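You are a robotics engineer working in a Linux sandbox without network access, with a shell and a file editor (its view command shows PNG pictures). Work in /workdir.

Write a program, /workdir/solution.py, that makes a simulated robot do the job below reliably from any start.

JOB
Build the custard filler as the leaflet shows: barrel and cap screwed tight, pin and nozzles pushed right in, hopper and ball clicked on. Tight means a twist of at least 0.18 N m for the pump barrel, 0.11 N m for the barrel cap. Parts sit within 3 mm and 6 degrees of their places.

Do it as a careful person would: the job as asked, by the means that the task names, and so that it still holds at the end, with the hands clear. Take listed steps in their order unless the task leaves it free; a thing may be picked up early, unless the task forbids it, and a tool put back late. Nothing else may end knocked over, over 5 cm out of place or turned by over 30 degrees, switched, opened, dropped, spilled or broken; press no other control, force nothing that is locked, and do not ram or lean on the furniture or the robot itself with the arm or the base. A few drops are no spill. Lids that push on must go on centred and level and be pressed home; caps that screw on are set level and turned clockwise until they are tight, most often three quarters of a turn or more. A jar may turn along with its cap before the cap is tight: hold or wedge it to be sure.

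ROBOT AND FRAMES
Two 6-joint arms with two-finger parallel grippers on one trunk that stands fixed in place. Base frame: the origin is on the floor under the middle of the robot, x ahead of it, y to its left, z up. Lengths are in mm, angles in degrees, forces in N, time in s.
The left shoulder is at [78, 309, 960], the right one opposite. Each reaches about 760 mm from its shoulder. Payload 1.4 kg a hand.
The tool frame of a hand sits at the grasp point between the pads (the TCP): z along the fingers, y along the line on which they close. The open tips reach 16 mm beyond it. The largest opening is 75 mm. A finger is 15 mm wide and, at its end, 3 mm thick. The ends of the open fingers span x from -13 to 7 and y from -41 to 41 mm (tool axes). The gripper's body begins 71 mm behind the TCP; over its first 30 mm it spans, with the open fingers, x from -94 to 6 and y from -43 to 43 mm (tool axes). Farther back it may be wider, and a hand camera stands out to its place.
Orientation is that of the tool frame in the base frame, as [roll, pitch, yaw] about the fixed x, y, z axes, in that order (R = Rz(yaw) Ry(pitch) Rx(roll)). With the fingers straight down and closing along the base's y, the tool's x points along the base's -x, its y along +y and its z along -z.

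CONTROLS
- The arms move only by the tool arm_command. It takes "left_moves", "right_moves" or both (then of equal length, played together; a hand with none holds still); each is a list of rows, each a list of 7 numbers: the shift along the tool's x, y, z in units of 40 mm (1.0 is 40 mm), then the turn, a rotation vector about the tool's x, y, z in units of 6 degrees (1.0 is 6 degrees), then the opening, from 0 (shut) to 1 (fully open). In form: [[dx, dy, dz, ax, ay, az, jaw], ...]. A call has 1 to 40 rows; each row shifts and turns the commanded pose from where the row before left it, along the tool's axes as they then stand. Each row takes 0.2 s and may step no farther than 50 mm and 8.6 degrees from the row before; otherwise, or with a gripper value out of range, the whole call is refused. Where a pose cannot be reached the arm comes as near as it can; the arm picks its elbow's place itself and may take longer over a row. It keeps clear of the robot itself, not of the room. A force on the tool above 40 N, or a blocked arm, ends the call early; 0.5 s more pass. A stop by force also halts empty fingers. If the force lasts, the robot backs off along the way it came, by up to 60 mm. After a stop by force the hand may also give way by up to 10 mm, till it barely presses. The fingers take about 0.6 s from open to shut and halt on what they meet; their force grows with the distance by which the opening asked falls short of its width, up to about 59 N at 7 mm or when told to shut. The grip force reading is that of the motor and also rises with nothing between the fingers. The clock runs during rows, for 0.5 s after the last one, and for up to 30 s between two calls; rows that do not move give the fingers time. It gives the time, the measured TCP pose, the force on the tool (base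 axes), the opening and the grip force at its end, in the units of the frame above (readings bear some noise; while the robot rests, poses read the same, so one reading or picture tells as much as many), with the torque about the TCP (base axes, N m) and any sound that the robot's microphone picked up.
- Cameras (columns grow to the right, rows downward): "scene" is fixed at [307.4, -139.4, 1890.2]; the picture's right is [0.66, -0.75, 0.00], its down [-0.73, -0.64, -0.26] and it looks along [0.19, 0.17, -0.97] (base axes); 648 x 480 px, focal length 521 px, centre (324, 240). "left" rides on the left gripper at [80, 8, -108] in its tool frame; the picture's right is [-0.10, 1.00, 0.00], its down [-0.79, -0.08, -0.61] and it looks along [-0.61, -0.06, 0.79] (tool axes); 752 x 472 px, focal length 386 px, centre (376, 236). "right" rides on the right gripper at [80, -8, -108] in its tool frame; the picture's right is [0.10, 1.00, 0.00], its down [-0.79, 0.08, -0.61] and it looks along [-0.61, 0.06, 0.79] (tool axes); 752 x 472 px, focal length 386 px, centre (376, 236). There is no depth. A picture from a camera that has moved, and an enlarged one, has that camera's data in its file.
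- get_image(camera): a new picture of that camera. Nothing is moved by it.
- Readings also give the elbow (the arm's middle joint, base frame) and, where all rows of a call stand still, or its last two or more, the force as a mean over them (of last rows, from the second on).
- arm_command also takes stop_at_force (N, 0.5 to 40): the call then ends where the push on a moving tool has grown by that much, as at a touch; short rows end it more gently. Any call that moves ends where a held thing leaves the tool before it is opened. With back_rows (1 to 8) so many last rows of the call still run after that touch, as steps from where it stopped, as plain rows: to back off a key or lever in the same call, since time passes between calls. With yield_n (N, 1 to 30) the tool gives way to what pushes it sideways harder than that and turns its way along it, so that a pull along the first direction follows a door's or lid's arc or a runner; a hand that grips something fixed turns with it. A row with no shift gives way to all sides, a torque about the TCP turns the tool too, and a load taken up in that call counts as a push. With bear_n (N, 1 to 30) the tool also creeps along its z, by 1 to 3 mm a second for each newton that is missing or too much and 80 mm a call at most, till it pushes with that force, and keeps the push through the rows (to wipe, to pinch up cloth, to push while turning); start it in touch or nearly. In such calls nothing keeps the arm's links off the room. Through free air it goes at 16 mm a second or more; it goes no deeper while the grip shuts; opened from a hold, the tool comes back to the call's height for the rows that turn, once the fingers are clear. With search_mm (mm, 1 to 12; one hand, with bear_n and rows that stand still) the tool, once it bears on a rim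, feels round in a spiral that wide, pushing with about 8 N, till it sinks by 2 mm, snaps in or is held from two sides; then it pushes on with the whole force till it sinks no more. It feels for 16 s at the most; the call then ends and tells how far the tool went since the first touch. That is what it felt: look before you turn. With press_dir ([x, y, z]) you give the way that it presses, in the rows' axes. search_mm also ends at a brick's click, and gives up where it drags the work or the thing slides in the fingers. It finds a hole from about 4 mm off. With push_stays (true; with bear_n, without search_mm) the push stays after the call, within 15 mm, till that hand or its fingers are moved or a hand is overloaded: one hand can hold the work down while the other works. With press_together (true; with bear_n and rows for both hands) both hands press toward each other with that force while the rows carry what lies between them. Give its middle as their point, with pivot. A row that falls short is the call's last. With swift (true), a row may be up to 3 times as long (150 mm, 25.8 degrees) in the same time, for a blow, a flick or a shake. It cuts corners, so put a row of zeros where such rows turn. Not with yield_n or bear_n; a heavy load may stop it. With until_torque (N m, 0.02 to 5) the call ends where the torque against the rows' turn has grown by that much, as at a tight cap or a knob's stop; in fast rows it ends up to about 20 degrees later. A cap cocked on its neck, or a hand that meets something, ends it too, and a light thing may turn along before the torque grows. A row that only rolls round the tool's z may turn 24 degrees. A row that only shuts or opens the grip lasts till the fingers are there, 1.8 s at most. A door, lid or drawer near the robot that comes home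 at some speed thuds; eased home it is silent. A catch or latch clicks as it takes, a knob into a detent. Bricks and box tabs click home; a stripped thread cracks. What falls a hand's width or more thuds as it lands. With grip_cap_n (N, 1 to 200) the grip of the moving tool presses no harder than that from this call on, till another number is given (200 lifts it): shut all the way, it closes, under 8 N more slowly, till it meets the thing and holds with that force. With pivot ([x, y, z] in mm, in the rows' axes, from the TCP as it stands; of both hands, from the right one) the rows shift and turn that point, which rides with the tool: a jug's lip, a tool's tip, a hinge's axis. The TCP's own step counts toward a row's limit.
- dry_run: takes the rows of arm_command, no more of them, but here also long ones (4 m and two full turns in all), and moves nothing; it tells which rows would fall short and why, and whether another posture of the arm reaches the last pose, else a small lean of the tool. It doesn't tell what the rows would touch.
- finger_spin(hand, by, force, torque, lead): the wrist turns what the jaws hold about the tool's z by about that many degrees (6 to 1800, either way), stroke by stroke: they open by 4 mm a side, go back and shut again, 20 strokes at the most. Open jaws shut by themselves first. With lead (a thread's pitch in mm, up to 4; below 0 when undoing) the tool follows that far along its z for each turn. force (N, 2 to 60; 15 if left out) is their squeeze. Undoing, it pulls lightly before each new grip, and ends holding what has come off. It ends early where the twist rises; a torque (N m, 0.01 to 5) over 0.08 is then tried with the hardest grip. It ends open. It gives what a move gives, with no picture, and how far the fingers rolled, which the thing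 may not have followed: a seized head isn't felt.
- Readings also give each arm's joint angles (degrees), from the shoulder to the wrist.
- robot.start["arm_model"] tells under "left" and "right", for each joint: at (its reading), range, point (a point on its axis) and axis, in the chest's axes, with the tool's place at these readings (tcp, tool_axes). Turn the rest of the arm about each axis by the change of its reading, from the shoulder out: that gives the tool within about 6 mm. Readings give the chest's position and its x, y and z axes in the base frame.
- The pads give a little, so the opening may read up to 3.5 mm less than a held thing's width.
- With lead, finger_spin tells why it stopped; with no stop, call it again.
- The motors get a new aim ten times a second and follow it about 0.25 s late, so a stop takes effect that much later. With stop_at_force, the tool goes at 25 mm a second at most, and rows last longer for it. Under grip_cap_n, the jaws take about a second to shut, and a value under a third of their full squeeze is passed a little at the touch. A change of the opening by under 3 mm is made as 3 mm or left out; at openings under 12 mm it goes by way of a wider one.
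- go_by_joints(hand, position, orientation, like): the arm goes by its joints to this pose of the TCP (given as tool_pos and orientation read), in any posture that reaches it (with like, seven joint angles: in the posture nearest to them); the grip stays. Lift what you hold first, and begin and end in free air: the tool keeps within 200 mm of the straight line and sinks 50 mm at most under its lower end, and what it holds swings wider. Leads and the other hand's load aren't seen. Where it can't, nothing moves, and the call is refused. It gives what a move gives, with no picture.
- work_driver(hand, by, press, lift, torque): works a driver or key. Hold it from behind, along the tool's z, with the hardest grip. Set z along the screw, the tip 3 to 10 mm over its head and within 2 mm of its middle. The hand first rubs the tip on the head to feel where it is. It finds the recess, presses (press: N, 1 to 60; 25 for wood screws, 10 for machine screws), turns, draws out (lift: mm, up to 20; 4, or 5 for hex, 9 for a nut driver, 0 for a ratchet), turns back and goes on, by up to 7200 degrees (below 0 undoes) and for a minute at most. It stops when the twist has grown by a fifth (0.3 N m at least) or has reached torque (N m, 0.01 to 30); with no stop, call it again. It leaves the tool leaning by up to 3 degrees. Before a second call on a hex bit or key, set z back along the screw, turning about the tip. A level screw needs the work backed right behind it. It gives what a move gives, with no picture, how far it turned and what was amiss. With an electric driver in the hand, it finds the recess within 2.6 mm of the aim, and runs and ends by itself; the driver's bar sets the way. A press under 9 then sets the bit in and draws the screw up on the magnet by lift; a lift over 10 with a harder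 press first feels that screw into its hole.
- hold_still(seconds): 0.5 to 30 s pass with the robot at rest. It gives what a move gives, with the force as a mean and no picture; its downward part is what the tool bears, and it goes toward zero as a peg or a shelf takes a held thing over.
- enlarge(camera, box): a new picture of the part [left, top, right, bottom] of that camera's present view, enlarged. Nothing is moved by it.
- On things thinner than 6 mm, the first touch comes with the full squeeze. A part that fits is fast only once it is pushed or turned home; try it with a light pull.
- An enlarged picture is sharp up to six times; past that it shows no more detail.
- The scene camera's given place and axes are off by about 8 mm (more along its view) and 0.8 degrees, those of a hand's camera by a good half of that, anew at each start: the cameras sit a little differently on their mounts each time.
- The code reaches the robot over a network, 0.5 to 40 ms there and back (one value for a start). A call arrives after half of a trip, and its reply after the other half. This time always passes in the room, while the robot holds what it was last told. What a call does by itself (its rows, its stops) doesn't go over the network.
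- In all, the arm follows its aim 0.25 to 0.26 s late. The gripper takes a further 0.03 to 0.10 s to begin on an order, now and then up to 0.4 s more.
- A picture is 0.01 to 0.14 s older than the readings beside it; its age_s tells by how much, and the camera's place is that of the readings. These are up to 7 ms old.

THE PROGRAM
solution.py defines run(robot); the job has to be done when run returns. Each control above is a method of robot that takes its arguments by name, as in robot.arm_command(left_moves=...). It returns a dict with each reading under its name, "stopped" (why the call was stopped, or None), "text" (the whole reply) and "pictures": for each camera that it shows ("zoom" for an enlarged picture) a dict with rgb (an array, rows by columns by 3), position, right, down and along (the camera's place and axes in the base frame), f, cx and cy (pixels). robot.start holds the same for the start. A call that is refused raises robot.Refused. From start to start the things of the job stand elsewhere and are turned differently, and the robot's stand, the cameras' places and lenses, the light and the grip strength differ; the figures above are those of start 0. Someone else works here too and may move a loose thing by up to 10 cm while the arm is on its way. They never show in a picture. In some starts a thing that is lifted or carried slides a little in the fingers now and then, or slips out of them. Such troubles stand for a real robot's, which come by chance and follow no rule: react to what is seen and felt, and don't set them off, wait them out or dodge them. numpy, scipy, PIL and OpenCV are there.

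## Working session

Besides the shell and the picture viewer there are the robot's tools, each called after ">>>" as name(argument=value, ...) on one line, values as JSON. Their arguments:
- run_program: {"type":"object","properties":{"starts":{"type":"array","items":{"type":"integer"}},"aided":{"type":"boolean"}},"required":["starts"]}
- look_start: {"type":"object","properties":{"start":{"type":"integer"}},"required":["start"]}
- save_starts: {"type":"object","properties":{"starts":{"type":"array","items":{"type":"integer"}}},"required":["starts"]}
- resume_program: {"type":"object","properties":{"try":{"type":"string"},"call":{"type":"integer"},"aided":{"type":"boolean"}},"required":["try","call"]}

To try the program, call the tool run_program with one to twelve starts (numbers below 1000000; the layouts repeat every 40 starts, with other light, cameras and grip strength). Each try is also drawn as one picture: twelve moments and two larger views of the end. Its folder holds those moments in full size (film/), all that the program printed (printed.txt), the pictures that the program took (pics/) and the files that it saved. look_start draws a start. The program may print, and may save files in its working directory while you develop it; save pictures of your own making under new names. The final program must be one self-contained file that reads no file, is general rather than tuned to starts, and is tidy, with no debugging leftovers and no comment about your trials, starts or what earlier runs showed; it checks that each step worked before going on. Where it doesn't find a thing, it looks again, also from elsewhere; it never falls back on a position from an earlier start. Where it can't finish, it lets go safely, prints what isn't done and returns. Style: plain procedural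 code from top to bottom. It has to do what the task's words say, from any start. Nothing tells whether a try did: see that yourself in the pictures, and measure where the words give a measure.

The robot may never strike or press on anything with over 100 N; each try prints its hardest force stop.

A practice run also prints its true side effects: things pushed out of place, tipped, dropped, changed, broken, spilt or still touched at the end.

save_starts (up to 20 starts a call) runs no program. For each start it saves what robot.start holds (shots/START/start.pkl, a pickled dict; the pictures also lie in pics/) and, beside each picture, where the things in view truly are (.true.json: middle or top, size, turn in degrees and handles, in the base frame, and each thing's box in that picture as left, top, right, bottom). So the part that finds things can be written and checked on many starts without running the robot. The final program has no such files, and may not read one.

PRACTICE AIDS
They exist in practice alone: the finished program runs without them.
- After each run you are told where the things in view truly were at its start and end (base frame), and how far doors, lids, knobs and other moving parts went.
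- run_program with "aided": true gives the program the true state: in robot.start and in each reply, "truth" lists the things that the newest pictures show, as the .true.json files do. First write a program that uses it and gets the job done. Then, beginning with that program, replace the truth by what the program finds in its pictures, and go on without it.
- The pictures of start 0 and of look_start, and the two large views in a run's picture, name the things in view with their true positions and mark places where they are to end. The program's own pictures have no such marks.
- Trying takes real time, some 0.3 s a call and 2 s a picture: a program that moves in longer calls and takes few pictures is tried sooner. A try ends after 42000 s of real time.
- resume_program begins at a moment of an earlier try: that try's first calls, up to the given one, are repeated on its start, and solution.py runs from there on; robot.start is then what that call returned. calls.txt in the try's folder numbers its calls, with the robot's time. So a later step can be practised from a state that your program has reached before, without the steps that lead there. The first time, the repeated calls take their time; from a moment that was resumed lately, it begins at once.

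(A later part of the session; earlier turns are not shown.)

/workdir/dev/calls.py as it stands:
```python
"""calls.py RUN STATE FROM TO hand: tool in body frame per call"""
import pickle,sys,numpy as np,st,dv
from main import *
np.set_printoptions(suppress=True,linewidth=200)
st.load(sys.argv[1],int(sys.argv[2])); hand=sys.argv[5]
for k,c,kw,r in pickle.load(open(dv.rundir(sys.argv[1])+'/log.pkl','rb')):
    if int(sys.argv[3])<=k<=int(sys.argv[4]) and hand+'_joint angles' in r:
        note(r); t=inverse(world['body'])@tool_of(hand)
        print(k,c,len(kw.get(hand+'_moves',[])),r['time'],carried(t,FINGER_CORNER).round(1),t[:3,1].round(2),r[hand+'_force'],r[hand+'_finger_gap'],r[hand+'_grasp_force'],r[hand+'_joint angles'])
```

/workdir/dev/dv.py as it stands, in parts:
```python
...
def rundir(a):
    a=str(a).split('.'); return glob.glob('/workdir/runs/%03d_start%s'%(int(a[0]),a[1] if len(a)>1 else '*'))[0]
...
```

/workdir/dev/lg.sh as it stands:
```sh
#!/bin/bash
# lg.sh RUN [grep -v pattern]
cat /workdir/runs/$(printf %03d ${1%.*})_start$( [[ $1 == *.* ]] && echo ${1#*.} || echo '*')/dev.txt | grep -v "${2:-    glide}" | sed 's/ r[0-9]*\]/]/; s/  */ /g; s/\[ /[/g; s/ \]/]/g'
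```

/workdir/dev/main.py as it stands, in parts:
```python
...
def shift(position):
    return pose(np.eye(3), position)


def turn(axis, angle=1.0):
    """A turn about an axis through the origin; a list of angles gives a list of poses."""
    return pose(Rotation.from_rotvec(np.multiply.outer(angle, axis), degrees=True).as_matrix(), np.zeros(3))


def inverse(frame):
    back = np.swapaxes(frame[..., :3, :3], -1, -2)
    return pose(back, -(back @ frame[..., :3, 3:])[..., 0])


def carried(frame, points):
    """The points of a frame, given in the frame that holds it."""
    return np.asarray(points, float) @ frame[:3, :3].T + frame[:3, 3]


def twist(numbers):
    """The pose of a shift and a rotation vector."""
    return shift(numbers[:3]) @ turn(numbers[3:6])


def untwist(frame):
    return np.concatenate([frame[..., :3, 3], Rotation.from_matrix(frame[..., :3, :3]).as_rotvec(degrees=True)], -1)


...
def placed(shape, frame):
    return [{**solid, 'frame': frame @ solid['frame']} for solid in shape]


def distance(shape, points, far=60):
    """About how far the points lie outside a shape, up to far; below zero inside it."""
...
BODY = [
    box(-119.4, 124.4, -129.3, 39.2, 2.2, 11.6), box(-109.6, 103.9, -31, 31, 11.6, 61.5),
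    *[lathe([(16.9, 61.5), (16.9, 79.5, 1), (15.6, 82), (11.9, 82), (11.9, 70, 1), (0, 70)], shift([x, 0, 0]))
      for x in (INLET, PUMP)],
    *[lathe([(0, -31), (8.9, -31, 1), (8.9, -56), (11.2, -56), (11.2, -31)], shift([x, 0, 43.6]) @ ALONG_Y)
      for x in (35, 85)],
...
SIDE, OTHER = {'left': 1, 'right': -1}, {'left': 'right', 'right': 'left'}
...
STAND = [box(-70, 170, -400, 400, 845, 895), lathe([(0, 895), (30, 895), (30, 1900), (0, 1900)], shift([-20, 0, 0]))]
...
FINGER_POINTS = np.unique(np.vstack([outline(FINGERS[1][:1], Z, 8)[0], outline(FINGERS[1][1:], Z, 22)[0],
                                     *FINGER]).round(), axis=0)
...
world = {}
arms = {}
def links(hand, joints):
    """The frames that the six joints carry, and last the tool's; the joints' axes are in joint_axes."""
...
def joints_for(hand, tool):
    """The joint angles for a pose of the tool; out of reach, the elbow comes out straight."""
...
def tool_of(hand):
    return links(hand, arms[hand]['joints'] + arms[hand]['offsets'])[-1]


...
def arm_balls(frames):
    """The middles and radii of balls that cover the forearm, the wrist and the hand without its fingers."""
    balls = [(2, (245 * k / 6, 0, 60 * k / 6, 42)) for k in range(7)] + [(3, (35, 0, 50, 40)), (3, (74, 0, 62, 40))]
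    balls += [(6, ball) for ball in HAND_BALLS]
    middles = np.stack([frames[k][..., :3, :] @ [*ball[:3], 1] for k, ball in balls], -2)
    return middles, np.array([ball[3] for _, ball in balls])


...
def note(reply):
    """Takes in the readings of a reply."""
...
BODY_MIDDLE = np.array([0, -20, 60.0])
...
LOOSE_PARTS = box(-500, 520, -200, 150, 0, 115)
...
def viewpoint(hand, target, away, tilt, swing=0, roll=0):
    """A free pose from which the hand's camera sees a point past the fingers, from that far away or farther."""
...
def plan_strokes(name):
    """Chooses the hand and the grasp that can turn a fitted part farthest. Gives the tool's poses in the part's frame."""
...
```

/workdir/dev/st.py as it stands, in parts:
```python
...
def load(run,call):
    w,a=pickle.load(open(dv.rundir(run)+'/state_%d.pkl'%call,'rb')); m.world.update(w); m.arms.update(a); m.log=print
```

```bash
cd /workdir/dev; cat > t8.py <<'E'
import pickle,sys,numpy as np,st,dv, main as m
from main import *
np.set_printoptions(suppress=True,linewidth=200)
for run,state,calls in (('58.3',518,(532,541,550)),):
    st.load(run,state)
    hand,holds=plan_strokes('cap'); print(hand,len(holds),untwist(holds[0]).round(),untwist(holds[-1]).round())
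    for k,c,kw,r in pickle.load(open(dv.rundir(run)+'/log.pkl','rb')):
        if k in calls:
            note(r); t=inverse(world['body'])@tool_of(hand)
            print(k,c,r[hand+'_joint angles'],t.round(2))
            frames=links(hand,[arms[hand]['joints']+arms[hand]['offsets']])
            f=FINGER_POINTS+[0,55/2,0]; loc=np.vstack([f,f*[1,-1,1]]); p=carried(t,loc); d=distance(BODY,p); i=d.argmin(); print('finger',d[i].round(1),loc[i],p[i].round())
            mid,rad=arm_balls(frames); p=carried(inverse(world['body']),mid[0]); d=distance(BODY,p,150)-rad; i=d.argmin(); print('ball',d[i].round(1),i,p[i].round())
E
python3 t8.py; grep "TRUTH" /workdir/runs/058_start3/dev.txt | cut -c1-90
```

```text
right 19 [   6.   -0.   19. -166.    0.   70.] [ -2.  -6.  19. -82. 112.  35.]
532 arm_command [38.2, 46.8, 0.0, 61.7, 41.4, 127.6, 42.2] [[ -0.21  -0.95   0.22  69.92]
 [ -0.68   0.31   0.66 -12.11]
 [ -0.7   -0.01  -0.72 149.52]
 [  0.     0.     0.     1.  ]]
finger 2.5 [-27.   51.5 -56. ] [ 14. -15. 208.]
ball 10.9 24 [ 27. -41. 226.]
541 arm_command [38.8, 46.8, 0.0, 61.6, 42.7, 128.7, 45.0] [[ -0.24  -0.94   0.24  68.9 ]
 [ -0.67   0.34   0.66 -17.06]
 [ -0.7   -0.    -0.71 148.38]
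 [  0.     0.     0.     1.  ]]
finger 2.6 [-27.   51.5 -56. ] [ 13. -18. 207.]
ball 14.6 24 [ 26. -44. 225.]
550 arm_command [38.8, 46.8, 0.0, 61.5, 42.7, 128.8, 45.1] [[ -0.24  -0.94   0.24  68.71]
 [ -0.67   0.34   0.66 -16.53]
 [ -0.7   -0.    -0.71 149.24]
 [  0.     0.     0.     1.  ]]
finger 2.1 [-27.   51.5 -56. ] [ 13. -18. 208.]
ball 14.2 24 [ 26. -44. 226.]
[114 182s r266] TRUTH body [507.0, 38.0, 855.0] -91.0 0 [('seal ring', [-79, 1, 66], -47, 
[172 255s r383] TRUTH body [507.0, 38.0, 855.0] -91.0 0 [('seal ring', [71, -1, 66], -56, 
[208 293s r442] TRUTH body [507.0, 38.0, 855.0] -91.0 0 [('valve cone', [-78, 2, 82], -12,
[246 338s r523] TRUTH body [507.0, 38.0, 855.0] -91.0 0 [('valve cone', [70, -1, 82], 48, 
[399 552s r1020] TRUTH body [507.0, 38.0, 855.0] -91.0 0 [('pump barrel', [71, -1, 107], -
[436 594s r1091] TRUTH body [507.0, 38.0, 855.0] -91.0 0 [('return spring', [72, -2, 97], 
[480 651s r1191] TRUTH body [507.0, 38.0, 855.0] -91.0 0 [('piston', [71, -1, 148], -6, 0)
[611 848s r1774] TRUTH body [494.0, 50.0, 855.0] -99.0 0 [('barrel cap', [70, 0, 144], -16
[657 898s r1860] TRUTH body [494.0, 50.0, 855.0] -99.0 0 [('dose collar', [71, -1, 160], -
[715 958s r2004] TRUTH body [494.0, 50.0, 855.0] -99.0 0 [('pump handle', [58, 1, 201], 1,
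```

```bash
cd /workdir/dev; grep -h "stroke" /workdir/runs/058_start[235]/dev.txt | sed 's/ r[0-9]*\]/]/; s/  */ /g; s/\[ /[/g; s/ \]/]/g' | cut -c1-130; sed -n '/\[529 /,/\[541 /p' /workdir/runs/058_start3/dev.txt | grep glide | sed 's/  */ /g'; grep -h TRUTH /workdir/runs/058_start[25]/dev.txt | cut -c1-75
```

```text
[303 415s] stroke 13.5 17 twist 0.10 [0.4 -0.2 1.6 -0.3 -0.3 -0.5] [-0.4 -2.5 -0.3] [-0.11 0.02 0.08]
[312 430s] stroke 13.5 17 twist 0.13 [2.1 -0.6 2.3 -0.2 0.3 0.1] [-1.1 -2. -1.3] [0.09 -0.12 0.11]
[321 444s] stroke 13.5 17 twist -0.02 [-0.9 -1.4 0.5 -0. -0.2 0.2] [0.1 -0.4 0.5] [0.01 -0.08 -0.02]
[330 459s] stroke 13.5 17 twist 0.04 [-1.3 -0.5 -0.2 -0.1 0.1 -0.1] [-1.8 -2.9 -0.9] [-0.02 -0.09 0.02]
[339 473s] stroke 13.5 17 twist 0.11 [-2.9 -0.4 0.6 -0.1 -0.4 -0.1] [-1.8 -4. -0.3] [0.01 0.01 0.08]
[348 488s] stroke 13.5 17 twist 0.05 [-3.4 -0.6 -1. 0.1 -0.2 0.1] [-2.1 -3.4 -0.2] [0.05 0.09 0.03]
[357 502s] stroke 13.5 17 twist 0.03 [-3.4 -0.5 -0.6 -0.3 -0.1 0.] [-3.7 -2.5 -0.5] [0.1 -0.16 0.01]
[366 518s] stroke 13.5 17 twist 0.25 [-3.5 -0.6 2. -0.5 -0.1 -0.4] [-0.4 -3.5 0.1] [0.04 -0.01 0.23]
[375 533s] stroke 23.4 4 twist 0.40 [-6.3 -0.7 2.2 -0.7 -1.2 -0.6] [6.5 1.6 -0.4] [0.14 0.24 0.39]
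[384 542s] stroke 23.4 4 twist 0.36 [-8.5 -0.6 2.1 -0.8 -1.4 -1.1] [6.2 2.4 -1.1] [0.09 0.17 0.35]
[660 887s] stroke 8.25 18 twist 0.23 [1.7 -0.4 1.9 -0.2 0.3 -0.6] [-2.6 -4.2 -0.5] [0.1 -0.12 0.2]
[669 902s] stroke 8.25 18 twist 1.19 [3.8 -0.9 2.7 -0.2 1.4 -1.3] [-6.8 -8.2 0.1] [0.98 -1.04 1.13]
[678 917s] stroke 8.25 18 twist 0.37 [3.1 -1.8 0.3 0. 1.2 -0.9] [-2.2 -3. 0.] [0.24 -0.18 0.34]
[687 932s] stroke 8.25 18 twist 1.29 [0.1 -0.9 1.1 0. 1.2 -0.9] [-8.6 -10.3 -0.4] [1.11 -1.06 1.23]
[696 947s] stroke 8.25 18 twist 1.12 [2.5 -1.9 -0. 0.2 1.2 -1.2] [-5.8 -8.4 0.] [0.78 -1.06 1.05]
[705 962s] stroke 8.25 18 twist 1.28 [5.5 -1.8 -0.8 0.4 1.6 -1.3] [-10.9 -11.8 -0.4] [1.41 -1.08 1.13]
[714 978s] stroke 8.25 18 twist 1.20 [2.4 -1.9 -1.2 0.6 1.2 -1.3] [-6.7 -9.2 -0.1] [0.94 -1.12 1.11]
[723 994s] stroke 8.25 18 twist 1.34 [6.1 -2.7 -4.4 0.8 0.8 -1.9] [-10.1 -10.3 0.4] [1.1 -1.22 1.16]
[732 1011s] stroke 14.3 4 twist 0.36 [-9.7 -0.2 1.7 -0.4 -1.1 -1.1] [-0.4 -3.9 -0.4] [0.02 -0.03 0.37]
[741 1020s] stroke 14.3 4 twist 0.51 [-9. 0.9 3.4 -0.6 -1. -1.] [-1.6 -5.6 -0.9] [0.17 -0.01 0.52]
[302 413s] stroke 13.5 18 twist 0.07 [2.7 -1.5 3.3 0.3 0. -0.8] [-2.3 -2.2 0.4] [-0.1 -0.1 0.06]
[311 428s] stroke 13.5 18 twist 0.04 [1.5 -0.8 2.1 0.2 -0.1 -1.3] [-1.4 -1.4 0.5] [-0.23 -0.07 0.03]
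[320 443s] stroke 13.5 18 twist 0.10 [2.6 -1.5 2. -0.1 -0.2 -1.1] [-1. -2.3 0.1] [-0.2 0.05 0.08]
[329 458s] stroke 13.5 18 twist 0.06 [2.2 -1.4 2.4 0.3 -0.1 -0.8] [-1. -2.9 -0.9] [-0.07 0.01 0.04]
[338 473s] stroke 13.5 18 twist 0.06 [0.2 -1.1 0.5 0.3 -0. -0.8] [-1.7 -2.4 0.] [-0.08 -0.07 0.04]
[347 488s] stroke 13.5 18 twist 0.09 [1. -1.1 1.1 0.2 0.1 -1.2] [-1.6 -2.6 -0.3] [-0.19 0.07 0.07]
[356 502s] stroke 13.5 18 twist 0.05 [0.8 -1.1 2.7 -0. -0.1 -1.1] [-0.4 -2.1 -1.5] [-0.16 -0.02 0.04]
[365 518s] stroke 23.4 4 twist 0.19 [-1. -1.3 1.1 -0.2 -0.3 -0.8] [0.3 -0.4 -0.6] [0.03 -0.03 0.19]
[374 527s] stroke 23.4 4 twist 0.28 [-4.3 -0.3 4.3 -0.5 -1.5 -0.9] [4.6 1.2 -1.6] [0.1 0.08 0.27]
[383 537s] stroke 23.4 4 twist 0.45 [-2.4 -0.4 4.8 -0.8 -1. -0.8] [4.9 0.9 -0.6] [0.09 0.21 0.44]
[392 546s] stroke 23.4 4 twist 0.39 [-0.6 -0.2 4.7 -0.6 -0.8 -0.8] [6. 1.3 -1.4] [0.09 0.27 0.38]
[532 724s] stroke 8.25 19 twist 1.08 [6.9 -2.5 3.2 -0.1 1.2 -1.6] [-6.6 -7. 0.] [0.62 -1.04 1.01]
[541 740s] stroke 8.25 19 twist 0.27 [6.4 -4.4 4.3 0.2 1.3 -1.] [-3.3 -4.8 0.4] [0.24 -0.15 0.23]
[550 755s] stroke 8.25 19 twist 1.26 [4.1 -2.5 4.4 -0.4 1. -1.5] [-5.7 -8.2 0.9] [0.88 -1.06 1.21]
[559 770s] stroke 8.25 19 twist 1.15 [5.4 -1.5 4.5 -0.2 1.3 -1.2] [-4.9 -6.3 -0.2] [0.65 -1.08 1.1]
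[568 785s] stroke 8.25 19 twist 1.12 [4.6 -1.6 2.9 -0.3 0.9 -1.3] [-6. -7.5 0.3] [0.68 -1.02 1.06]
[577 800s] stroke 8.25 19 twist 1.17 [0.9 -1.8 1.7 -0.5 1. -1.3] [-4.3 -6.4 -1.8] [0.73 -1.07 1.13]
[586 816s] stroke 8.25 19 twist 1.26 [6.2 -2.1 2.2 -0.2 1.8 -1.4] [-8.8 -9.5 0.4] [1.01 -1.04 1.16]
[595 832s] stroke 14.3 4 twist 0.27 [1.7 -1.4 2. -0.8 0.6 -1.] [-0.8 -2.5 -0.6] [0.14 -0.03 0.26]
[604 842s] stroke 14.3 4 twist 0.30 [2.1 -1.1 0.6 -1.1 1. -1.6] [0.3 -0.9 -0.9] [-0.1 0. 0.29]
[536 700s] stroke 13.5 17 twist 0.10 [3.3 -0.9 2.6 -0.4 0.3 0.3] [-2.5 -2. 0.] [0.1 -0.05 0.08]
[545 715s] stroke 13.5 17 twist 0.06 [3.8 -0.9 3.3 -0.4 0.4 0.4] [-1.8 -2.3 0.2] [0.09 0.02 0.04]
[554 729s] stroke 13.5 17 twist 0.12 [-1.7 -0.8 0.4 -0.3 -0.2 0.5] [-2.3 -3.3 1.9] [0.16 0.06 0.1]
[563 744s] stroke 13.5 17 twist 0.03 [-4.4 -1. -0.3 -0.4 -0.8 0.3] [-1.6 -2.4 1.2] [-0.03 0.03 0.01]
[572 758s] stroke 13.5 17 twist 0.08 [-1.5 -0.8 -0.9 -0.1 -0.1 0.8] [-3.7 -3.6 1.5] [0.21 -0.04 0.05]
[581 773s] stroke 13.5 17 twist 0.10 [0.2 -0.5 1.3 -0.3 -0. 0.4] [-0.6 -2.3 0.3] [0. 0.02 0.08]
[590 788s] stroke 13.5 17 twist 0.08 [2.9 -0.9 2.5 -0.8 0.2 0.1] [-1. -2. -0.4] [0.01 0.03 0.06]
[599 802s] stroke 13.5 17 twist 0.13 [-5.7 -0.7 2.9 -0.9 -1. -0.3] [-0.7 -2.3 -0.3] [-0.11 0.07 0.12]
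[608 817s] stroke 23.4 4 twist 0.39 [-2.3 -1.4 4.2 -1.4 -1.3 -0.5] [5.3 1.4 -0.5] [0.19 0.27 0.38]
[617 826s] stroke 23.4 4 twist 0.41 [-5.2 -0.6 3.3 -1.3 -1.6 -1.1] [5.2 0.7 -0.1] [0.12 0.16 0.4]
[769 1008s] stroke 8.25 18 twist 1.18 [3. -1.2 3.9 -1. 0.8 -0.5] [-6.1 -7.7 0.5] [1.07 -1.06 1.13]
[778 1023s] stroke 8.25 18 twist 1.22 [2.9 -1.4 4.4 -0.7 0.7 -0.6] [-5. -9.4 0.] [0.94 -1.09 1.17]
[787 1038s] stroke 8.25 18 twist 0.41 [5.1 -1.6 3.4 -0.5 1.3 -0.4] [-5.2 -4.7 -0.2] [0.48 -0.26 0.37]
[796 1054s] stroke 8.25 18 twist 1.30 [-1.4 -1.1 3.1 -0.6 0.1 -0.2] [-8.6 -10.3 -0.1] [1.12 -1.16 1.27]
[805 1069s] stroke 8.25 18 twist 0.30 [3.4 -1.6 2.1 -0.4 0.5 -0.1] [-1.1 -3.4 -0.8] [0.26 -0.09 0.28]
[814 1084s] stroke 8.25 18 twist 1.04 [5.4 -2. -0.7 -0.5 0.8 -1.] [-7.4 -8. -1.] [0.85 -1.04 0.94]
[823 1099s] stroke 8.25 18 twist 1.18 [7. -2.2 -0.2 -0.3 1.6 -0.7] [-10. -9.7 0.4] [1.21 -1.09 1.05]
[832 1115s] stroke 8.25 18 twist 1.10 [8.2 -2.7 -3.6 -0.4 1.3 -1.5] [-7.1 -8. 0.1] [0.97 -1.11 0.96]
[841 1132s] stroke 14.3 4 twist 0.42 [3.9 -0.6 3.1 -0.7 0.3 -1.7] [-0.6 -3.4 0.5] [0.07 0.03 0.4]
[850 1141s] stroke 14.3 4 twist 0.33 [0.5 -0.3 0.6 -1.1 -0.1 -1.8] [-1.4 -3. 0.4] [-0.07 -0.04 0.31]
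[530 717s r1305] glide [ 0.2 -5.2 12.2 -8.4 0.1 0.6] err [-0.07 -0.39 -0.18 0.16 -0.01 -0.33] aim-read [ 0.2 -1.45 0.74 -0.6 0.38 0.06] 
[539 732s r1369] glide [ 0.6 -2.5 6. -4.3 0.7 2.3] err [-0.02 -0.71 0.03 -0.21 0.02 0.17] aim-read [ 0.25 -1.76 0.95 -0.97 0.41 0.55] 
[114 184s r277] TRUTH body [512.0, 38.0, 855.0] -92.0 0 [('seal ring', [-80
[155 232s r369] TRUTH body [512.0, 38.0, 855.0] -92.0 0 [('seal ring', [-80
[196 278s r443] TRUTH body [512.0, 38.0, 855.0] -92.0 0 [('valve cone', [-7
[234 320s r516] TRUTH body [512.0, 38.0, 855.0] -92.0 0 [('valve cone', [71
[391 548s r1020] TRUTH body [512.0, 38.0, 855.0] -92.0 0 [('pump barrel', [
[435 599s r1102] TRUTH body [512.0, 38.0, 855.0] -92.0 0 [('return spring',
[493 668s r1271] TRUTH body [512.0, 38.0, 855.0] -92.0 0 [('piston', [70, 0
[748 1026s r2313] TRUTH body [487.0, 66.0, 855.0] -109.0 0 [('barrel cap', 
[793 1076s r2410] TRUTH body [487.0, 66.0, 855.0] -109.0 0 [('dose collar',
[850 1136s r2587] TRUTH body [487.0, 66.0, 855.0] -109.0 0 [('pump handle',
[346 466s r1050] TRUTH body [513.0, 43.0, 855.0] -92.0 0 [('seal ring', [-8
[389 521s r1129] TRUTH body [513.0, 43.0, 855.0] -92.0 0 [('seal ring', [69
[425 559s r1195] TRUTH body [513.0, 43.0, 855.0] -92.0 0 [('valve cone', [-
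[469 609s r1304] TRUTH body [513.0, 43.0, 855.0] -92.0 0 [('valve cone', [7
[624 833s r1826] TRUTH body [513.0, 43.0, 855.0] -92.0 0 [('pump barrel', [
[671 882s r1913] TRUTH body [513.0, 43.0, 855.0] -92.0 0 [('return spring',
[716 935s r2013] TRUTH body [513.0, 43.0, 855.0] -92.0 0 [('piston', [70, 0
[857 1147s r2676] TRUTH body [494.0, 63.0, 855.0] -104.0 0 [('barrel cap', 
[896 1190s r2777] TRUTH body [494.0, 63.0, 855.0] -104.0 0 [('dose collar',
[956 1253s r2954] TRUTH body [494.0, 63.0, 855.0] -104.0 0 [('pump handle',
```

```bash
cd /workdir/dev; cat > t9.py <<'E'
import json,glob,numpy as np,st,main as m
from main import *
np.set_printoptions(suppress=True,linewidth=200)
st.load('58.3',75)
def body_of(s):
    t=json.load(open(glob.glob('/workdir/shots/%d/pics/*scene.true.json'%s)[0]))
    t=t if isinstance(t,list) else t['things']
    b=[x for x in t if x['name']=='filler body'][0]
    return shift(b['centre'])@turn(Z,b['yaw'])@shift([-2.5,45,-103])
if __name__=='__main__':
  V=((400,15),(270,45,0,-20),(290,35,30),(290,35,-30,15),(380,45),(450,55,0,20),(450,40,20),(450,40,-20),(520,60))
  for s in range(20):
    B=body_of(s); world.update(body=B,board=B,loose={},fitted={},unseen=placed([LOOSE_PARTS],B))
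    print(s,untwist(B).round()[[0,1,5]],[''.join('x' if viewpoint(h,carried(B,BODY_MIDDLE),*v) is not None else '.' for v in V) for h in SIDE])
E
python3 t9.py; cat /workdir/runs/058_start17/dev.txt | grep -v glide | cut -c1-150 | head -20
```

```text
0 [555.  42. -91.] ['xxxxx.xx.', 'xxxxx.xx.']
1 [559.  34. -91.] ['xxxxx.xx.', 'xxxxx.xx.']
2 [557.  39. -92.] ['xxxxx.xx.', 'xxxxx.xx.']
3 [552.  40. -91.] ['xxxxx.xx.', 'xxxxx.xx.']
4 [ 425. -362. -137.] ['.x.xxx.x.', 'x.xx.....']
5 [558.  44. -92.] ['xxxxx.xx.', '.xxxx.xx.']
6 [538.  45. -89.] ['xxxxx.xx.', 'xxxxx.xx.']
7 [557. -58. -90.] ['.xxxx.xx.', 'xxxxx.xx.']
8 [555.  36. -90.] ['xxxxx.xx.', 'xxxxx.xx.']
9 [545.  37. -89.] ['xxxxx.xx.', 'xxxxx.xx.']
10 [506. -13. -91.] ['xxxxx.xx.', 'xxxxx.xx.']
11 [559.  36. -89.] ['xxxxx.xx.', 'xxxxx.xx.']
12 [509. -15. -91.] ['xxxxx.xx.', 'xxxxx.xx.']
13 [549.  48. -89.] ['xxxxx.xx.', 'xxxxx.xx.']
14 [559. -48. -89.] ['.xxxx.xx.', 'xxxxx.xx.']
15 [541.  30. -91.] ['xxxxx.xx.', 'xxxxx.xx.']
16 [555.  36. -91.] ['xxxxx.xx.', 'xxxxx.xx.']
17 [ 410. -358. -135.] ['.x.xxx.x.', 'x.xx.....']
18 [549.  37. -89.] ['xxxxx.xx.', 'xxxxx.xx.']
19 [504.  83. -89.] ['xxxxx.xx.', 'xxxxx.xx.']
[4 2s r19]   find_body () 0.65 [ 409.9 -368.1  738.4   -0.    -0.  -134.8]
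[9 18s r28]   fit body [9] q 0.62 d [-4.1 -3.1 26.8  0.  -1.5  1.2]
[9 18s r28]   fit body [9] q 0.62 d [-0.3 -0.1 -0.1 -0.  -0.  -0. ]
[13 30s r38] Traceback (most recent call last):
  File "/workdir/dev/wrap.py", line 68, in guarded
    try: f()
         ~^^
  File "solution.py", line 9, in job
    get_ready(); save('ready'); build()
    ~~~~~~~~~^^
  File "/workdir/dev/main.py", line 997, in get_ready
    pictures = {hand: calibrate(hand, views, at) for hand in SIDE}
                      ~~~~~~~~~^^^^^^^^^^^^^^^^^
  File "/workdir/dev/main.py", line 893, in calibrate
    raise Trouble('the %s camera does not find the body' % hand)
main.Trouble: the left camera does not find the body
```

```bash
cd /workdir/dev; ./lg.sh 58.2 "trim\|  fit\|search" | sed -n '/STATE piston/,/entered cap/p' | grep -v glide | cut -c1-150 | head -40; python3 - <<'E'
import pickle,sys,numpy as np,st,dv
from main import *
np.set_printoptions(suppress=True,linewidth=200)
st.load('58.2',493); hand='left'
print(world['loose']['cap'][:3,3])
L=pickle.load(open(dv.rundir('58.2')+'/log.pkl','rb'))
for i,(k,c,kw,r) in enumerate(L):
    if 493<k<625 and c=='arm_command' and 'grip_cap_n' in kw:
        r=L[i-1][3]; note(r); fr=links(hand,[arms[hand]['joints']+arms[hand]['offsets']])
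        mid,rad=arm_balls(fr); d=distance(STAND,mid[0],200)-rad; j=d.argmin()
        print(k,r['left_joint angles'],r['left_force'],r['left_ft_torque'],'stand',d[j].round(),j,mid[0,j].round(),'cam',mid[0,-3].round(),[l for l in r['text'].split('\n') if 'short' in l or 'clear' in l or 'reach' in l])
E
```

```text
[493 668s] STATE piston
[493 668s] grasp cap left tilt 42 1.1 0.59
[504 686s] pick miss [-17.4 0.2 7.7 -0.5 -5.1 -1.1]
[505 690s] gap 0.0 for 55.5 [-26.3 0.3 8.4 -0.5 -6.6 -1.2]
[507 693s] grasp cap left tilt 46 1.02 0.83
[518 704s] pick miss [-12.5 8.4 6. -1.9 -4.1 1.]
[519 707s] gap 51.0 for 55.5 [-14.4 9.4 6.4 -1.9 -4.2 1.]
[521 709s] grasp cap left tilt 46 0.99 0.83
[532 722s] pick miss [-21.6 21.3 -3.3 -4.7 -4.5 4.6]
[533 726s] gap 0.0 for 55.5 [-17.3 21.4 0.6 -4.6 -4.4 5.]
[535 729s] grasp cap left tilt 46 1.04 0.83
[541 736s] grasp cap left tilt 46 0.92 0.83
[552 746s] pick miss [-6.1 11.4 -6.3 -2.9 -1.5 2.1]
[553 749s] gap 51.0 for 55.5 [-6. 7. -4.5 -2.1 -1.9 0.7]
[555 751s] grasp cap left tilt 46 0.97 0.83
[566 762s] pick miss [-7.8 14.8 -5.8 -3. -0.4 2.5]
[567 764s] gap 51.0 for 55.5 [-8.1 11.8 -3.7 -2.3 -1.2 1.3]
[569 767s] grasp cap left tilt 46 0.97 0.83
[580 778s] pick miss [-10. 17.2 -4.2 -3.3 -1.5 3.]
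[581 780s] gap 51.0 for 55.5 [-10.1 12.8 -1.7 -2.3 -2.2 1.6]
[583 783s] TROUBLE the cap cannot be taken up
[583 783s] STATE trouble
[586 787s] grasp cap left tilt 46 0.93 0.83
[597 798s] pick miss [-0.7 1.3 -1. -0.1 0.4 0.9]
[598 800s] gap 54.5 for 55.5 [1.1 1.5 0.9 -0.1 -0.2 0.9]
[605 810s] look cap [-4.6 -46.1 87. 0.3 0.5 -0.1] [0.5 1.9 -0.7] verr [0.4 1.6 0.3]
[611 815s] look cap [-5.9 0.5 41.3 -0.1 1.6 0.8] [0.4 1.9 -0.3] verr [-0.2 1.2 0.]
[616 819s] look cap [0.3 -0. 45.9 0.3 0.6 0.1] [0.4 1.5 -0.2] verr [-0.1 1.1 -0.2]
[617 821s] dip 0 [-1. -1.9 31.6 -1.2 1.9 -0.]
[620 822s] look cap [-0.6 -1.4 32.7 -1.4 1.6 0.] [0.3 1.6 0.1] verr [-0. 1.1 -0.1]
[626 828s] look cap [1.9 -1.5 50.8 0.8 0.2 -0.] [0.5 1.5 0.2] verr [0.3 1.4 0.1]
[633 838s] dip 0 [-2. -3.2 35.3 -2.2 3.9 -0.2]
[634 842s] rock [-2.5 -9.1 9.4 -3.2 1.8 -0.6]
[637 844s] look cap [-3.2 -5.7 10.1 8.9 1.8 -0.9] [0.5 1.5 0.2] verr [0.3 2.1 0.3]
[637 844s] STATE entered cap
[525.52 350.97 744.37]
505 [-5.0, 37.5, 0.0, 117.8, -23.1, 90.8, -0.3] [-2.4, -0.3, 1.2] [-0.01, 0.03, -0.03] stand 130.0 4 [ 342.  330. 1036.] cam [397. 336. 789.] []
519 [-10.9, 37.9, 0.0, 119.2, -24.3, 69.5, -22.6] [-1.5, -0.4, 0.9] [-0.04, -0.01, 0.02] stand 123.0 4 [ 335.  358. 1032.] cam [397. 399. 780.] []
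533 [-16.6, 42.3, 0.0, 102.1, 4.0, 48.7, -58.0] [-1.4, -1.1, 6.8] [-0.13, 0.15, 0.03] stand 135.0 3 [ 339.  389. 1072.] cam [450. 472. 793.] []
553 [-18.6, 50.6, 0.0, 84.2, 42.9, 43.9, -93.6] [-2.8, -1.6, 7.3] [-0.07, 0.24, -0.06] stand 146.0 2 [ 339.  399. 1083.] cam [469. 498. 791.] []
567 [-17.7, 52.0, 0.0, 80.7, 44.0, 45.0, -92.8] [-4.2, -1.5, 7.2] [-0.01, 0.2, -0.05] stand 144.0 2 [ 345.  398. 1081.] cam [480. 499. 794.] []
581 [-17.7, 54.9, 0.0, 75.5, 45.8, 43.7, -93.0] [-1.9, 0.7, 6.3] [-0.05, 0.23, -0.06] stand 142.0 2 [ 354.  402. 1073.] cam [495. 502. 792.] []
598 [-17.4, 58.4, 0.0, 69.9, 51.7, 45.8, -93.5] [-1.1, -0.9, 1.6] [0.08, 0.0, 0.05] stand 143.0 1 [ 328.  391. 1080.] cam [495. 503. 788.] []
```

```bash
cd /workdir/dev; ./lg.sh 58.2 "trim\|search" | sed -n '/STATE piston/,/\[519 /p' | cut -c1-170; python3 calls.py 58.2 493 494 507 left | cut -c1-190; ls /workdir/runs/058_start2/my | awk -F. '$1>495 && $1<535' | tr '\n' ' '
```

```text
[493 668s] STATE piston
[493 668s] grasp cap left tilt 42 1.1 0.59
[497 679s] glide [0.6 1.5 -0.6 2. 1.7 -0.5] err [0.22 -3.13 -0.46 3.95 1.13 -1.01] aim-read [0.6 -0.8 -2.93 6.42 1.94 -1.46] L
[499 680s] fit cap [499] q 0.69 d [-1.3 -0.8 4.1 0.1 0.2 -0.]
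[501 683s] glide [0.4 1.5 0. 1.6 1.2 -0.4] err [-0.1 -1.57 -0.8 3.9 0.47 -0.86] aim-read [0.38 -0.81 -2.12 6.38 1.84 -1.31] L
[503 684s] fit cap [503] q 0.68 d [0.2 0.1 -0.4 0.1 0.2 0.]
[504 686s] glide [-0.1 2.6 -0.4 -0.5 0.5 -0.9] err [-0.08 -1.11 -0.06 6.28 -0.42 -1.23] aim-read [0.14 -1.14 -2.55 5.77 1.19 -1.68] 
[504 686s] pick miss [-17.4 0.2 7.7 -0.5 -5.1 -1.1]
[505 690s] gap 0.0 for 55.5 [-26.3 0.3 8.4 -0.5 -6.6 -1.2]
[507 693s] glide [-0.2 -7. -0.5 13.7 -0.5 -1.3] err [0.52 -0.91 -1.55 5.32 1.45 -1.22] aim-read [0.25 -2.14 -4.04 7.81 1.05 -1.67] 
[507 693s] grasp cap left tilt 46 1.02 0.83
[511 698s] glide [0.6 1.1 -0.8 2.7 0.9 -0.7] err [0.02 -0.77 -0.79 4.95 0.05 -0.97] aim-read [0.5 -0.8 -3.28 7.45 1.66 -1.42] L
[513 699s] fit cap [513] q 0.69 d [-2.5 -0.6 0.1 -0.2 -0.4 -0.]
[515 702s] glide [0.7 0.5 0.5 3.2 2. -0.5] err [0.04 -1.21 -1.42 4.77 0.28 -0.64] aim-read [0.52 -1.63 -1.56 7.27 1.91 -1.58] L
[517 703s] fit cap [517] q 0.72 d [-0.5 -0.2 0.2 0.3 0. 0.]
[518 704s] glide [0.1 2.8 -0.8 0.1 0.5 -0.7] err [0.07 -1.02 -0.28 6.09 -0.08 -0.75] aim-read [0.57 -1.43 -2.77 6.99 1.69 -1.68] 
[518 704s] pick miss [-12.5 8.4 6. -1.9 -4.1 1.]
[519 707s] gap 51.0 for 55.5 [-14.4 9.4 6.4 -1.9 -4.2 1.]
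494 arm_command 1 670.3 [ 62.9   1.4 185.5] [-0.99  0.1  -0.03] [0.1, -0.3, -1.1] 73.0 0.0 [40.7, 34.0, 0.0, 84.5, 3.9, 118.7, 19.0]
495 arm_command 27 677.0 [-307.   -39.    17.6] [-1.   -0.09 -0.03] [0.6, -0.4, 1.6] 73.0 0.0 [-6.3, 33.3, 0.0, 119.0, -16.5, 87.9, -0.8]
496 arm_command 3 678.1 [-308.6  -30.7   41.5] [-1.   -0.09 -0.02] [0.1, 0.4, -1.1] 73.0 0.1 [-5.9, 30.3, 0.0, 117.7, -13.8, 88.3, -1.0]
497 arm_command 4 679.4 [-306.   -36.9   10.8] [-1.   -0.1  -0.02] [-2.0, 0.0, 0.6] 73.0 0.0 [-5.5, 34.9, 0.0, 117.5, -15.8, 88.9, -0.5]
498 hold_still 0 680.5 [-305.9  -36.9   10.8] [-1.   -0.1  -0.02] [-1.4, 0.3, 1.0] 73.0 0.3 [-5.5, 34.9, 0.0, 117.5, -15.8, 88.9, -0.5]
500 arm_command 3 681.8 [-307.9  -29.    40.3] [-1.   -0.09 -0.01] [0.3, -0.2, -2.5] 73.0 0.0 [-5.7, 30.7, 0.0, 117.4, -14.0, 89.1, -1.1]
501 arm_command 4 683.1 [-305.   -35.6   17.2] [-1.   -0.1  -0.01] [0.0, -0.5, 1.3] 73.0 0.2 [-5.0, 33.8, 0.0, 118.2, -16.3, 89.8, -0.6]
502 hold_still 0 684.1 [-305.   -35.7   17.1] [-1.   -0.1  -0.01] [0.4, 0.9, 1.1] 73.0 0.1 [-5.0, 33.8, 0.0, 118.2, -16.3, 89.8, -0.6]
504 arm_command 4 685.7 [-309.8  -20.8    6.2] [-0.99 -0.11 -0.  ] [-2.4, -0.3, 1.2] 73.0 0.1 [-5.0, 37.5, 0.0, 117.8, -23.1, 90.8, -0.3]
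505 arm_command 3 690.0 [-310.5  -13.2   11.7] [-0.99 -0.11 -0.  ] [-1.4, -0.5, 0.9] 0.0 44.3 [-5.0, 37.5, 0.0, 117.3, -24.1, 90.6, -0.2]
506 arm_command 1 691.5 [-309.9  -14.9    9.6] [-0.99 -0.11 -0.  ] [0.0, -0.5, 1.5] 74.0 0.1 [-4.9, 37.6, 0.0, 117.3, -23.7, 90.8, -0.2]
507 arm_command 4 692.9 [-307.2  -32.8   32.3] [-0.99 -0.1  -0.02] [0.1, 0.1, -1.9] 74.0 0.1 [-5.9, 31.5, 0.0, 118.3, -15.3, 88.6, -0.3]
499.png 503.png 513.png 517.png 527.png 531.png 
```

```bash
cd /workdir/dev; ./lg.sh 58.2 "trim\|search\|  fit" | sed -n '/entered piston/,/STATE piston/p' | cut -c1-170; python3 - <<'E'
import pickle,sys,numpy as np,st,dv
from main import *
np.set_printoptions(suppress=True,linewidth=200)
st.load('58.2',493); hand='left'
print(arms['left']['aim'].round(1),arms['left']['read'].round(1),arms['left']['lag'].round(1))
L=pickle.load(open(dv.rundir('58.2')+'/log.pkl','rb'))
for k,c,kw,r in L:
    if k==495: 
        print(r['text'][:900]); t=links('left',arms['left']['aim'])[-1]
        for row in kw['left_moves']:
            t=t@twist(np.array(row[:6])*[40,40,40,6,6,6]); j=joints_for('left',t); print(j.round(),t[:3,3].round(),end=' | ')
import collections
print(collections.Counter(l.split(':')[0] for k,c,kw,r in L for l in r.get('text','').split('\n')))
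E
```

```text
[488 664s] STATE entered piston
[490 667s] glide [0. -2.1 -3.7 5.8 0. 0.] err [0.05 2.52 -4.47 4.67 0.03 0.09] aim-read [-0.14 1.29 -6.95 7.15 -0.05 -0.03] 
[493 668s] look piston [-1.6 -2.4 1.7] 
[493 668s] SEATED piston 0.63 [0.3 0.6 0.5 -2.1 -0.2 0.1] verr [0.2 1.6 1.]
[493 668s] TRUTH body [512.0, 38.0, 855.0] -92.0 0 [('piston', [70, 0, 148], -11, 0)]
[493 668s] STATE piston
[ 40.5  35.3  77.6  11.  118.3  18.9] [ 40.7  34.   84.5   3.9 118.3  18.9] [[ 0.4  2.3 -0.1  2.5  0.8  0.3]
 [ 0.3  1.2  2.5  0.5  0.4  0.4]]
time: 677.0
left_tool_pos: [526.2, 345.6, 789.0]
left_orientation: [-178.7, 44.3, -174.9]
left_force: [0.6, -0.4, 1.6]
left_ft_torque: [0.01, 0.06, -0.03]
left_finger_gap: 73.0
left_grasp_force: 0.0
left_joint angles: [-6.3, 33.3, 0.0, 119.0, -16.5, 87.9, -0.8]
left_elbow: [224.1, 317.9, 1181.1]
right_tool_pos: [259.8, -375.0, 1031.9]
right_orientation: [-178.5, 6.9, 157.2]
right_force: [0.5, 0.1, 0.1]
right_ft_torque: [-0.02, 0.03, -0.03]
right_finger_gap: 42.2
right_grasp_force: 0.1
right_joint angles: [-19.7, -8.2, 0.0, 99.5, 81.9, 91.9, 3.1]
right_elbow: [42.9, -294.0, 1221.1]
left joints allow a turn about the tool's z of: [120.0, -120.0]
chest position: [-0.0, -0.1, 960.1]
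chest axes: [[1.0, 0.0, 0.0], [0.0, 1.0, 0.0], [0.0, 0.0, 1.0]]
[ 40.  32.  79.   9. 118.  19.] [549. -27. 994.] | [ 40.  32.  73.  16. 118.  19.] [ 548.  -27. 1026.] | [ 40.  31.  67.  23. 118.  19.] [ 545.  -24. 1057.] | [ 40.  31.  65.  26. 118.  19.] [ 543.  -22. 1071.] | [ 39.  30.  68.  23. 117.  18.] [ 550.  -13. 1060.] | [ 37.  30.  69.  23. 116.  17.] [ 555.    1. 1056.] | [ 35.  29.  71.  23. 115.  16.] [ 562.   22. 1052.] | [ 32.  27.  73.  22. 113.  15.] [ 569.   51. 1045.] | [ 27.  26.  76.  22. 110.  13.] [ 575.   87. 1036.] | [ 22.  24.  80.  22. 107.  11.] [ 579.  130. 1026.] | [ 20.  23.  82.  22. 105.   9.] [ 579.  152. 1021.] | [ 17.  22.  84.  22. 104.   8.] [ 579.  175. 1016.] | [ 15.  21.  86.  22. 102.   7.] [ 577.  197. 1010.] | [ 12.  20.  87.  22. 100.   6.] [ 573.  218. 1005.] | [ 7. 18. 91. 22. 97.  4.] [565. 257. 995.] | [ 3. 17. 94. 21. 95.  2.] [555. 288. 987.] | [-0. 16. 96. 21. 93.  0.] [546. 312. 981.] | [-3. 15. 98. 21. 91. -1.] [538. 328. 976.] | [-5. 14. 99. 21. 90. -1.] [532. 339. 973.] | [ -6.  14. 100.  21.  89.  -2.] [527. 348. 971.] | [ -6.  19. 101.  19.  89.  -2.] [530. 348. 930.] | [ -6.  21. 104.  13.  89.  -2.] [533. 348. 904.] | [ -6.  25. 108.   5.  89.  -2.] [534. 349. 865.] | [ -6.  29. 113.  -3.  89.  -2.] [531. 348. 827.] | [ -6.  32. 115.  -8.  89.  -2.] [526. 348. 803.] | [ -6.  33. 117. -11.  89.  -2.] [523. 347. 792.] | [ -6.  33. 117. -11.  89.  -2.] [523. 347. 792.] | Counter({'time': 715, 'left_tool_pos': 715, 'left_orientation': 715, 'left_force': 715, 'left_ft_torque': 715, 'left_finger_gap': 715, 'left_grasp_force': 715, 'left_joint angles': 715, 'left_elbow': 715, 'right_tool_pos': 715, 'right_orientation': 715, 'right_force': 715, 'right_ft_torque': 715, 'right_finger_gap': 715, 'right_grasp_force': 715, 'right_joint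 angles': 715, 'right_elbow': 715, 'chest position': 715, 'chest axes': 715, "right joints allow a turn about the tool's z of": 277, "left joints allow a turn about the tool's z of": 276, 'left_mean force': 257, 'right_mean force': 257, 'taken': 143, '3.32 times; it has an f, cx and cy of its own': 5, '2.58 times; it has an f, cx and cy of its own': 4, '2.54 times; it has an f, cx and cy of its own': 4, '2.55 times; it has an f, cx and cy of its own': 4, '2.56 times; it has an f, cx and cy of its own': 4, '2.52 times; it has an f, cx and cy of its own': 4, '3.34 times; it has an f, cx and cy of its own': 4, '2.68 times; it has an f, cx and cy of its own': 3, '2.62 times; it has an f, cx and cy of its own': 3, '3.28 times; it has an f, cx and cy of its own': 3, '1.54 times; it has an f, cx and cy of its own': 3, '2.28 times; it has an f, cx and cy of its own': 3, '2.73 times; it has an f, cx and cy of its own': 2, '3.08 times; it has an f, cx and cy of its own': 2, '3.33 times; it has an f, cx and cy of its own': 2, '2.16 times; it has an f, cx and cy of its own': 2, '1.51 times; it has an f, cx and cy of its own': 2, '1.21 times; it has an f, cx and cy of its own': 2, '2.46 times; it has an f, cx and cy of its own': 2, '3.19 times; it has an f, cx and cy of its own': 1, '3.12 times; it has an f, cx and cy of its own': 1, '3.21 times; it has an f, cx and cy of its own': 1, '2.45 times; it has an f, cx and cy of its own': 1, '2.60 times; it has an f, cx and cy of its own': 1, '2.59 times; it has an f, cx and cy of its own': 1, '3.24 times; it has an f, cx and cy of its own': 1, '2.22 times; it has an f, cx and cy of its own': 1, '2.70 times; it has an f, cx and cy of its own': 1, '1.59 times; it has an f, cx and cy of its own': 1, '1.53 times; it has an f, cx and cy of its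 own': 1, '1.43 times; it has an f, cx and cy of its own': 1, '1.61 times; it has an f, cx and cy of its own': 1, 'left hand out of reach, approached as far as the arm can': 1, '2.21 times; it has an f, cx and cy of its own': 1, '1.96 times; it has an f, cx and cy of its own': 1, '2.31 times; it has an f, cx and cy of its own': 1, '2.76 times; it has an f, cx and cy of its own': 1, '1.34 times; it has an f, cx and cy of its own': 1, '1.47 times; it has an f, cx and cy of its own': 1, '1.45 times; it has an f, cx and cy of its own': 1, '2.36 times; it has an f, cx and cy of its own': 1, '2.14 times; it has an f, cx and cy of its own': 1, '2.43 times; it has an f, cx and cy of its own': 1, '2.26 times; it has an f, cx and cy of its own': 1, '2.06 times; it has an f, cx and cy of its own': 1, '2.51 times; it has an f, cx and cy of its own': 1, '2.49 times; it has an f, cx and cy of its own': 1, '2.50 times; it has an f, cx and cy of its own': 1, '2.41 times; it has an f, cx and cy of its own': 1, '2.48 times; it has an f, cx and cy of its own': 1, '2.47 times; it has an f, cx and cy of its own': 1, '2.84 times; it has an f, cx and cy of its own': 1, '2.17 times; it has an f, cx and cy of its own': 1, '2.65 times; it has an f, cx and cy of its own': 1, '2.67 times; it has an f, cx and cy of its own': 1, '2.32 times; it has an f, cx and cy of its own': 1, '2.09 times; it has an f, cx and cy of its own': 1, '1.92 times; it has an f, cx and cy of its own': 1, '3.23 times; it has an f, cx and cy of its own': 1, '3.30 times; it has an f, cx and cy of its own': 1, '3.02 times; it has an f, cx and cy of its own': 1, '3.04 times; it has an f, cx and cy of its own': 1, '3.16 times; it has an f, cx and cy of its own': 1, '3.17 times; it has an f, cx and cy of its own': 1, '3.15 times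; it has an f, cx and cy of its own': 1})
```

```bash
cd /workdir/dev; ./lg.sh 58.2 "trim\|search\|  fit" | sed -n '/STATE spring/,/STATE piston/p' | tail -12| cut -c1-170; python3 - <<'E'
import pickle,sys,numpy as np,st,dv,glob
from main import *
np.set_printoptions(suppress=True,linewidth=200)
for d in sorted(glob.glob('/workdir/runs/0[45]*')):
    try: L=pickle.load(open(d+'/log.pkl','rb'))
    except Exception: continue
    for k,c,kw,r in L:
        for l in r.get('text','').split('\n'):
            if 'reach' in l or 'short' in l or 'clear' in l:
                h='left' if 'left_moves' in kw else 'right'
                print(d[-10:],k,c,len(kw.get(h+'_moves',[])),l[:200],r[h+'_joint angles'],r['stopped'],[x for x in r if x not in L[5][3]] )
E
```

```text
[471 643s] look piston [-5.7 -8.9 33.5 0. 0.2 0.6] [-0.2 0.2 0.2] verr [-0. 3.1 0.3]
[473 646s] glide [0.1 1.9 -3.6 1.6 0.1 0.4] err [0.11 1.71 -5.21 3.58 -0.94 -0.01] aim-read [-0.18 3.85 -7.66 6.02 -0.13 0.27] L
[476 647s] look piston [-8.7 -5. 33.7 -0. 0.3 1.] [-0.2 0.2 0.2] verr [0.1 3.1 0.5]
[484 658s] dip 0 [0.2 6.1 5.1 12.9 -7.4 2.9]
[485 663s] rock [1.1 5. -1.6 2.8 -0.7 0.8]
[488 664s] look piston [2.2 3.1 -0.6 -2.2 -1.4 0.6] [-1.6 -2.4 1.7] verr [-0.2 1.7 0.6]
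[488 664s] STATE entered piston
[490 667s] glide [0. -2.1 -3.7 5.8 0. 0.] err [0.05 2.52 -4.47 4.67 0.03 0.09] aim-read [-0.14 1.29 -6.95 7.15 -0.05 -0.03] 
[493 668s] look piston [-1.6 -2.4 1.7] 
[493 668s] SEATED piston 0.63 [0.3 0.6 0.5 -2.1 -0.2 0.1] verr [0.2 1.6 1.]
[493 668s] TRUTH body [512.0, 38.0, 855.0] -92.0 0 [('piston', [70, 0, 148], -11, 0)]
[493 668s] STATE piston
058_start2 285 arm_command 1 left hand out of reach, approached as far as the arm can: row 1 (row 1: the arm can't take that pose from this posture; short by 0.0 mm and 3.0 degrees) [41.6, 50.8, 0.0, 60.0, 30.1, 124.1, 33.7] None ['left_mean force', 'left hand out of reach, approached as far as the arm can', 'right_mean force']
```

```bash
cd /workdir/dev; ./lg.sh 58.2 "trim\|search\|  fit" | awk -F'[][ ]' '($2>=268 && $2<=292) || ($2>=435 && $2<=477)' | cut -c1-170
```

```text
[269 365s] look barrel [-3.2 -1.7 18.5 -0.8 0.6 0.1] verr [0.2 -0.4 0.5]
[271 368s] glide [0.5 0.1 2.5 -3. 1.2 1.] err [0.16 0.01 0.42 -0.2 -0.01 0.14] aim-read [0.5 -0.24 0.07 -0.62 0.88 0.45] L
[274 370s] look barrel [-0.3 1.5 24.3 0.2 0.1 -0.] verr [0.8 -1. 0.4]
[280 378s] dip 0 [-0.9 -1.1 9. -0.8 0.4 -0.2]
[281 383s] rock [-0.7 -1.2 5.3 -0.5 0.1 -0.1]
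[284 384s] look barrel [-0.3 0.2 6.5 0. 0.4 -0.] verr [-0. -0.2 0.6]
[284 384s] STATE entered barrel
[286 388s] glide [-0. -0.7 -5.6 6.3 -0. -0.] err [-0.16 4.52 -8.91 7.36 -0.73 -0.05] aim-read [-0.14 3.29 -9.71 7.96 -0.46 -0.05] 
[289 389s] look barrel 
[289 389s] SEATED barrel 0.48 [-0.3 0.4 4.7 -2.5 0. -0.] verr [-0.2 1.7 -1.2]
[289 389s] STATE set barrel
[435 599s] look spring [0.1 -0.1 0.5] 
[435 599s] SEATED spring 0.65 [-0.9 -0.5 -3.1 -0.2 2.7 0.] verr [-1.3 1.1 -3.2]
[435 599s] TRUTH body [512.0, 38.0, 855.0] -92.0 0 [('return spring', [71, -2, 97], 12, 0)]
[435 599s] STATE spring
[435 599s] grasp piston left tilt 54 1.15 1.09
[440 613s] glide [0.9 1.2 -1.8 4.1 1.7 -0.1] err [0. -2.1 -1.93 6.35 0. -0.86] aim-read [0.34 -1.22 -2.73 6.95 0.89 -0.83] L
[444 616s] glide [0.8 1.5 -1.5 3. 1.5 -0.1] err [0.06 -0.6 -1.55 5.82 -0.17 -0.78] aim-read [0.4 -0.66 -3.2 7.37 0.72 -0.73] L
[447 619s] glide [0.1 3.7 -0.6 0.7 -0.2 -0.8] err [0.05 -1.12 -0.71 5.16 0.76 -0.87] aim-read [0.24 -1.48 -2.79 7.18 0.36 -1.32] 
[447 619s] pick miss [-7.1 -3.1 4.8 0.9 -3.3 -1.1]
[448 622s] gap 11.0 for 12 [-6.8 -3.1 5.1 0.9 -3.1 -0.9]
[449 623s] glide [0. -4.8 -1. 5.7 0. 0.] err [0. -1.49 -0.91 5.1 0.11 -0.88] aim-read [0.2 -2.71 -2.98 7.13 0.31 -0.92] 
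[455 630s] look piston [-6.3 -51.7 84.9 2.3 -1.1 -0.2] [0.1 -0.1 0.5] verr [0.2 2.7 -0.1]
[458 634s] glide [0.1 4.7 -3.6 1.5 0.1 0.5] err [-0.44 4.45 -6.38 4.46 -0.19 0.11] aim-read [-0.07 4.09 -8.45 6.48 -0.32 0.49] L
[461 636s] look piston [-4.5 -5.5 53. 2. -1.2 -0.3] [0.1 -0.1 0.5] verr [0.5 3.1 0.]
[463 638s] glide [0.3 4. -4.2 2. 0.3 0.6] err [-0.52 2.62 -5.7 4.36 -1.34 -0.05] aim-read [-0.15 3.69 -7.98 6.62 -0.54 0.33] L
[466 639s] look piston [-2.9 -5.2 41.9 0.8 -0.3 0.5] [-0.2 -0.2 -0.] verr [0.4 2.8 0.4]
[468 642s] glide [0.2 2.1 -4.2 2. 0.4 0.8] err [-0.46 2.02 -5.66 3.72 -1.2 -0.15] aim-read [-0.09 3.8 -8.06 6.11 -0.39 0.21] L
[471 643s] look piston [-5.7 -8.9 33.5 0. 0.2 0.6] [-0.2 0.2 0.2] verr [-0. 3.1 0.3]
[473 646s] glide [0.1 1.9 -3.6 1.6 0.1 0.4] err [0.11 1.71 -5.21 3.58 -0.94 -0.01] aim-read [-0.18 3.85 -7.66 6.02 -0.13 0.27] L
[476 647s] look piston [-8.7 -5. 33.7 -0. 0.3 1.] [-0.2 0.2 0.2] verr [0.1 3.1 0.5]
```

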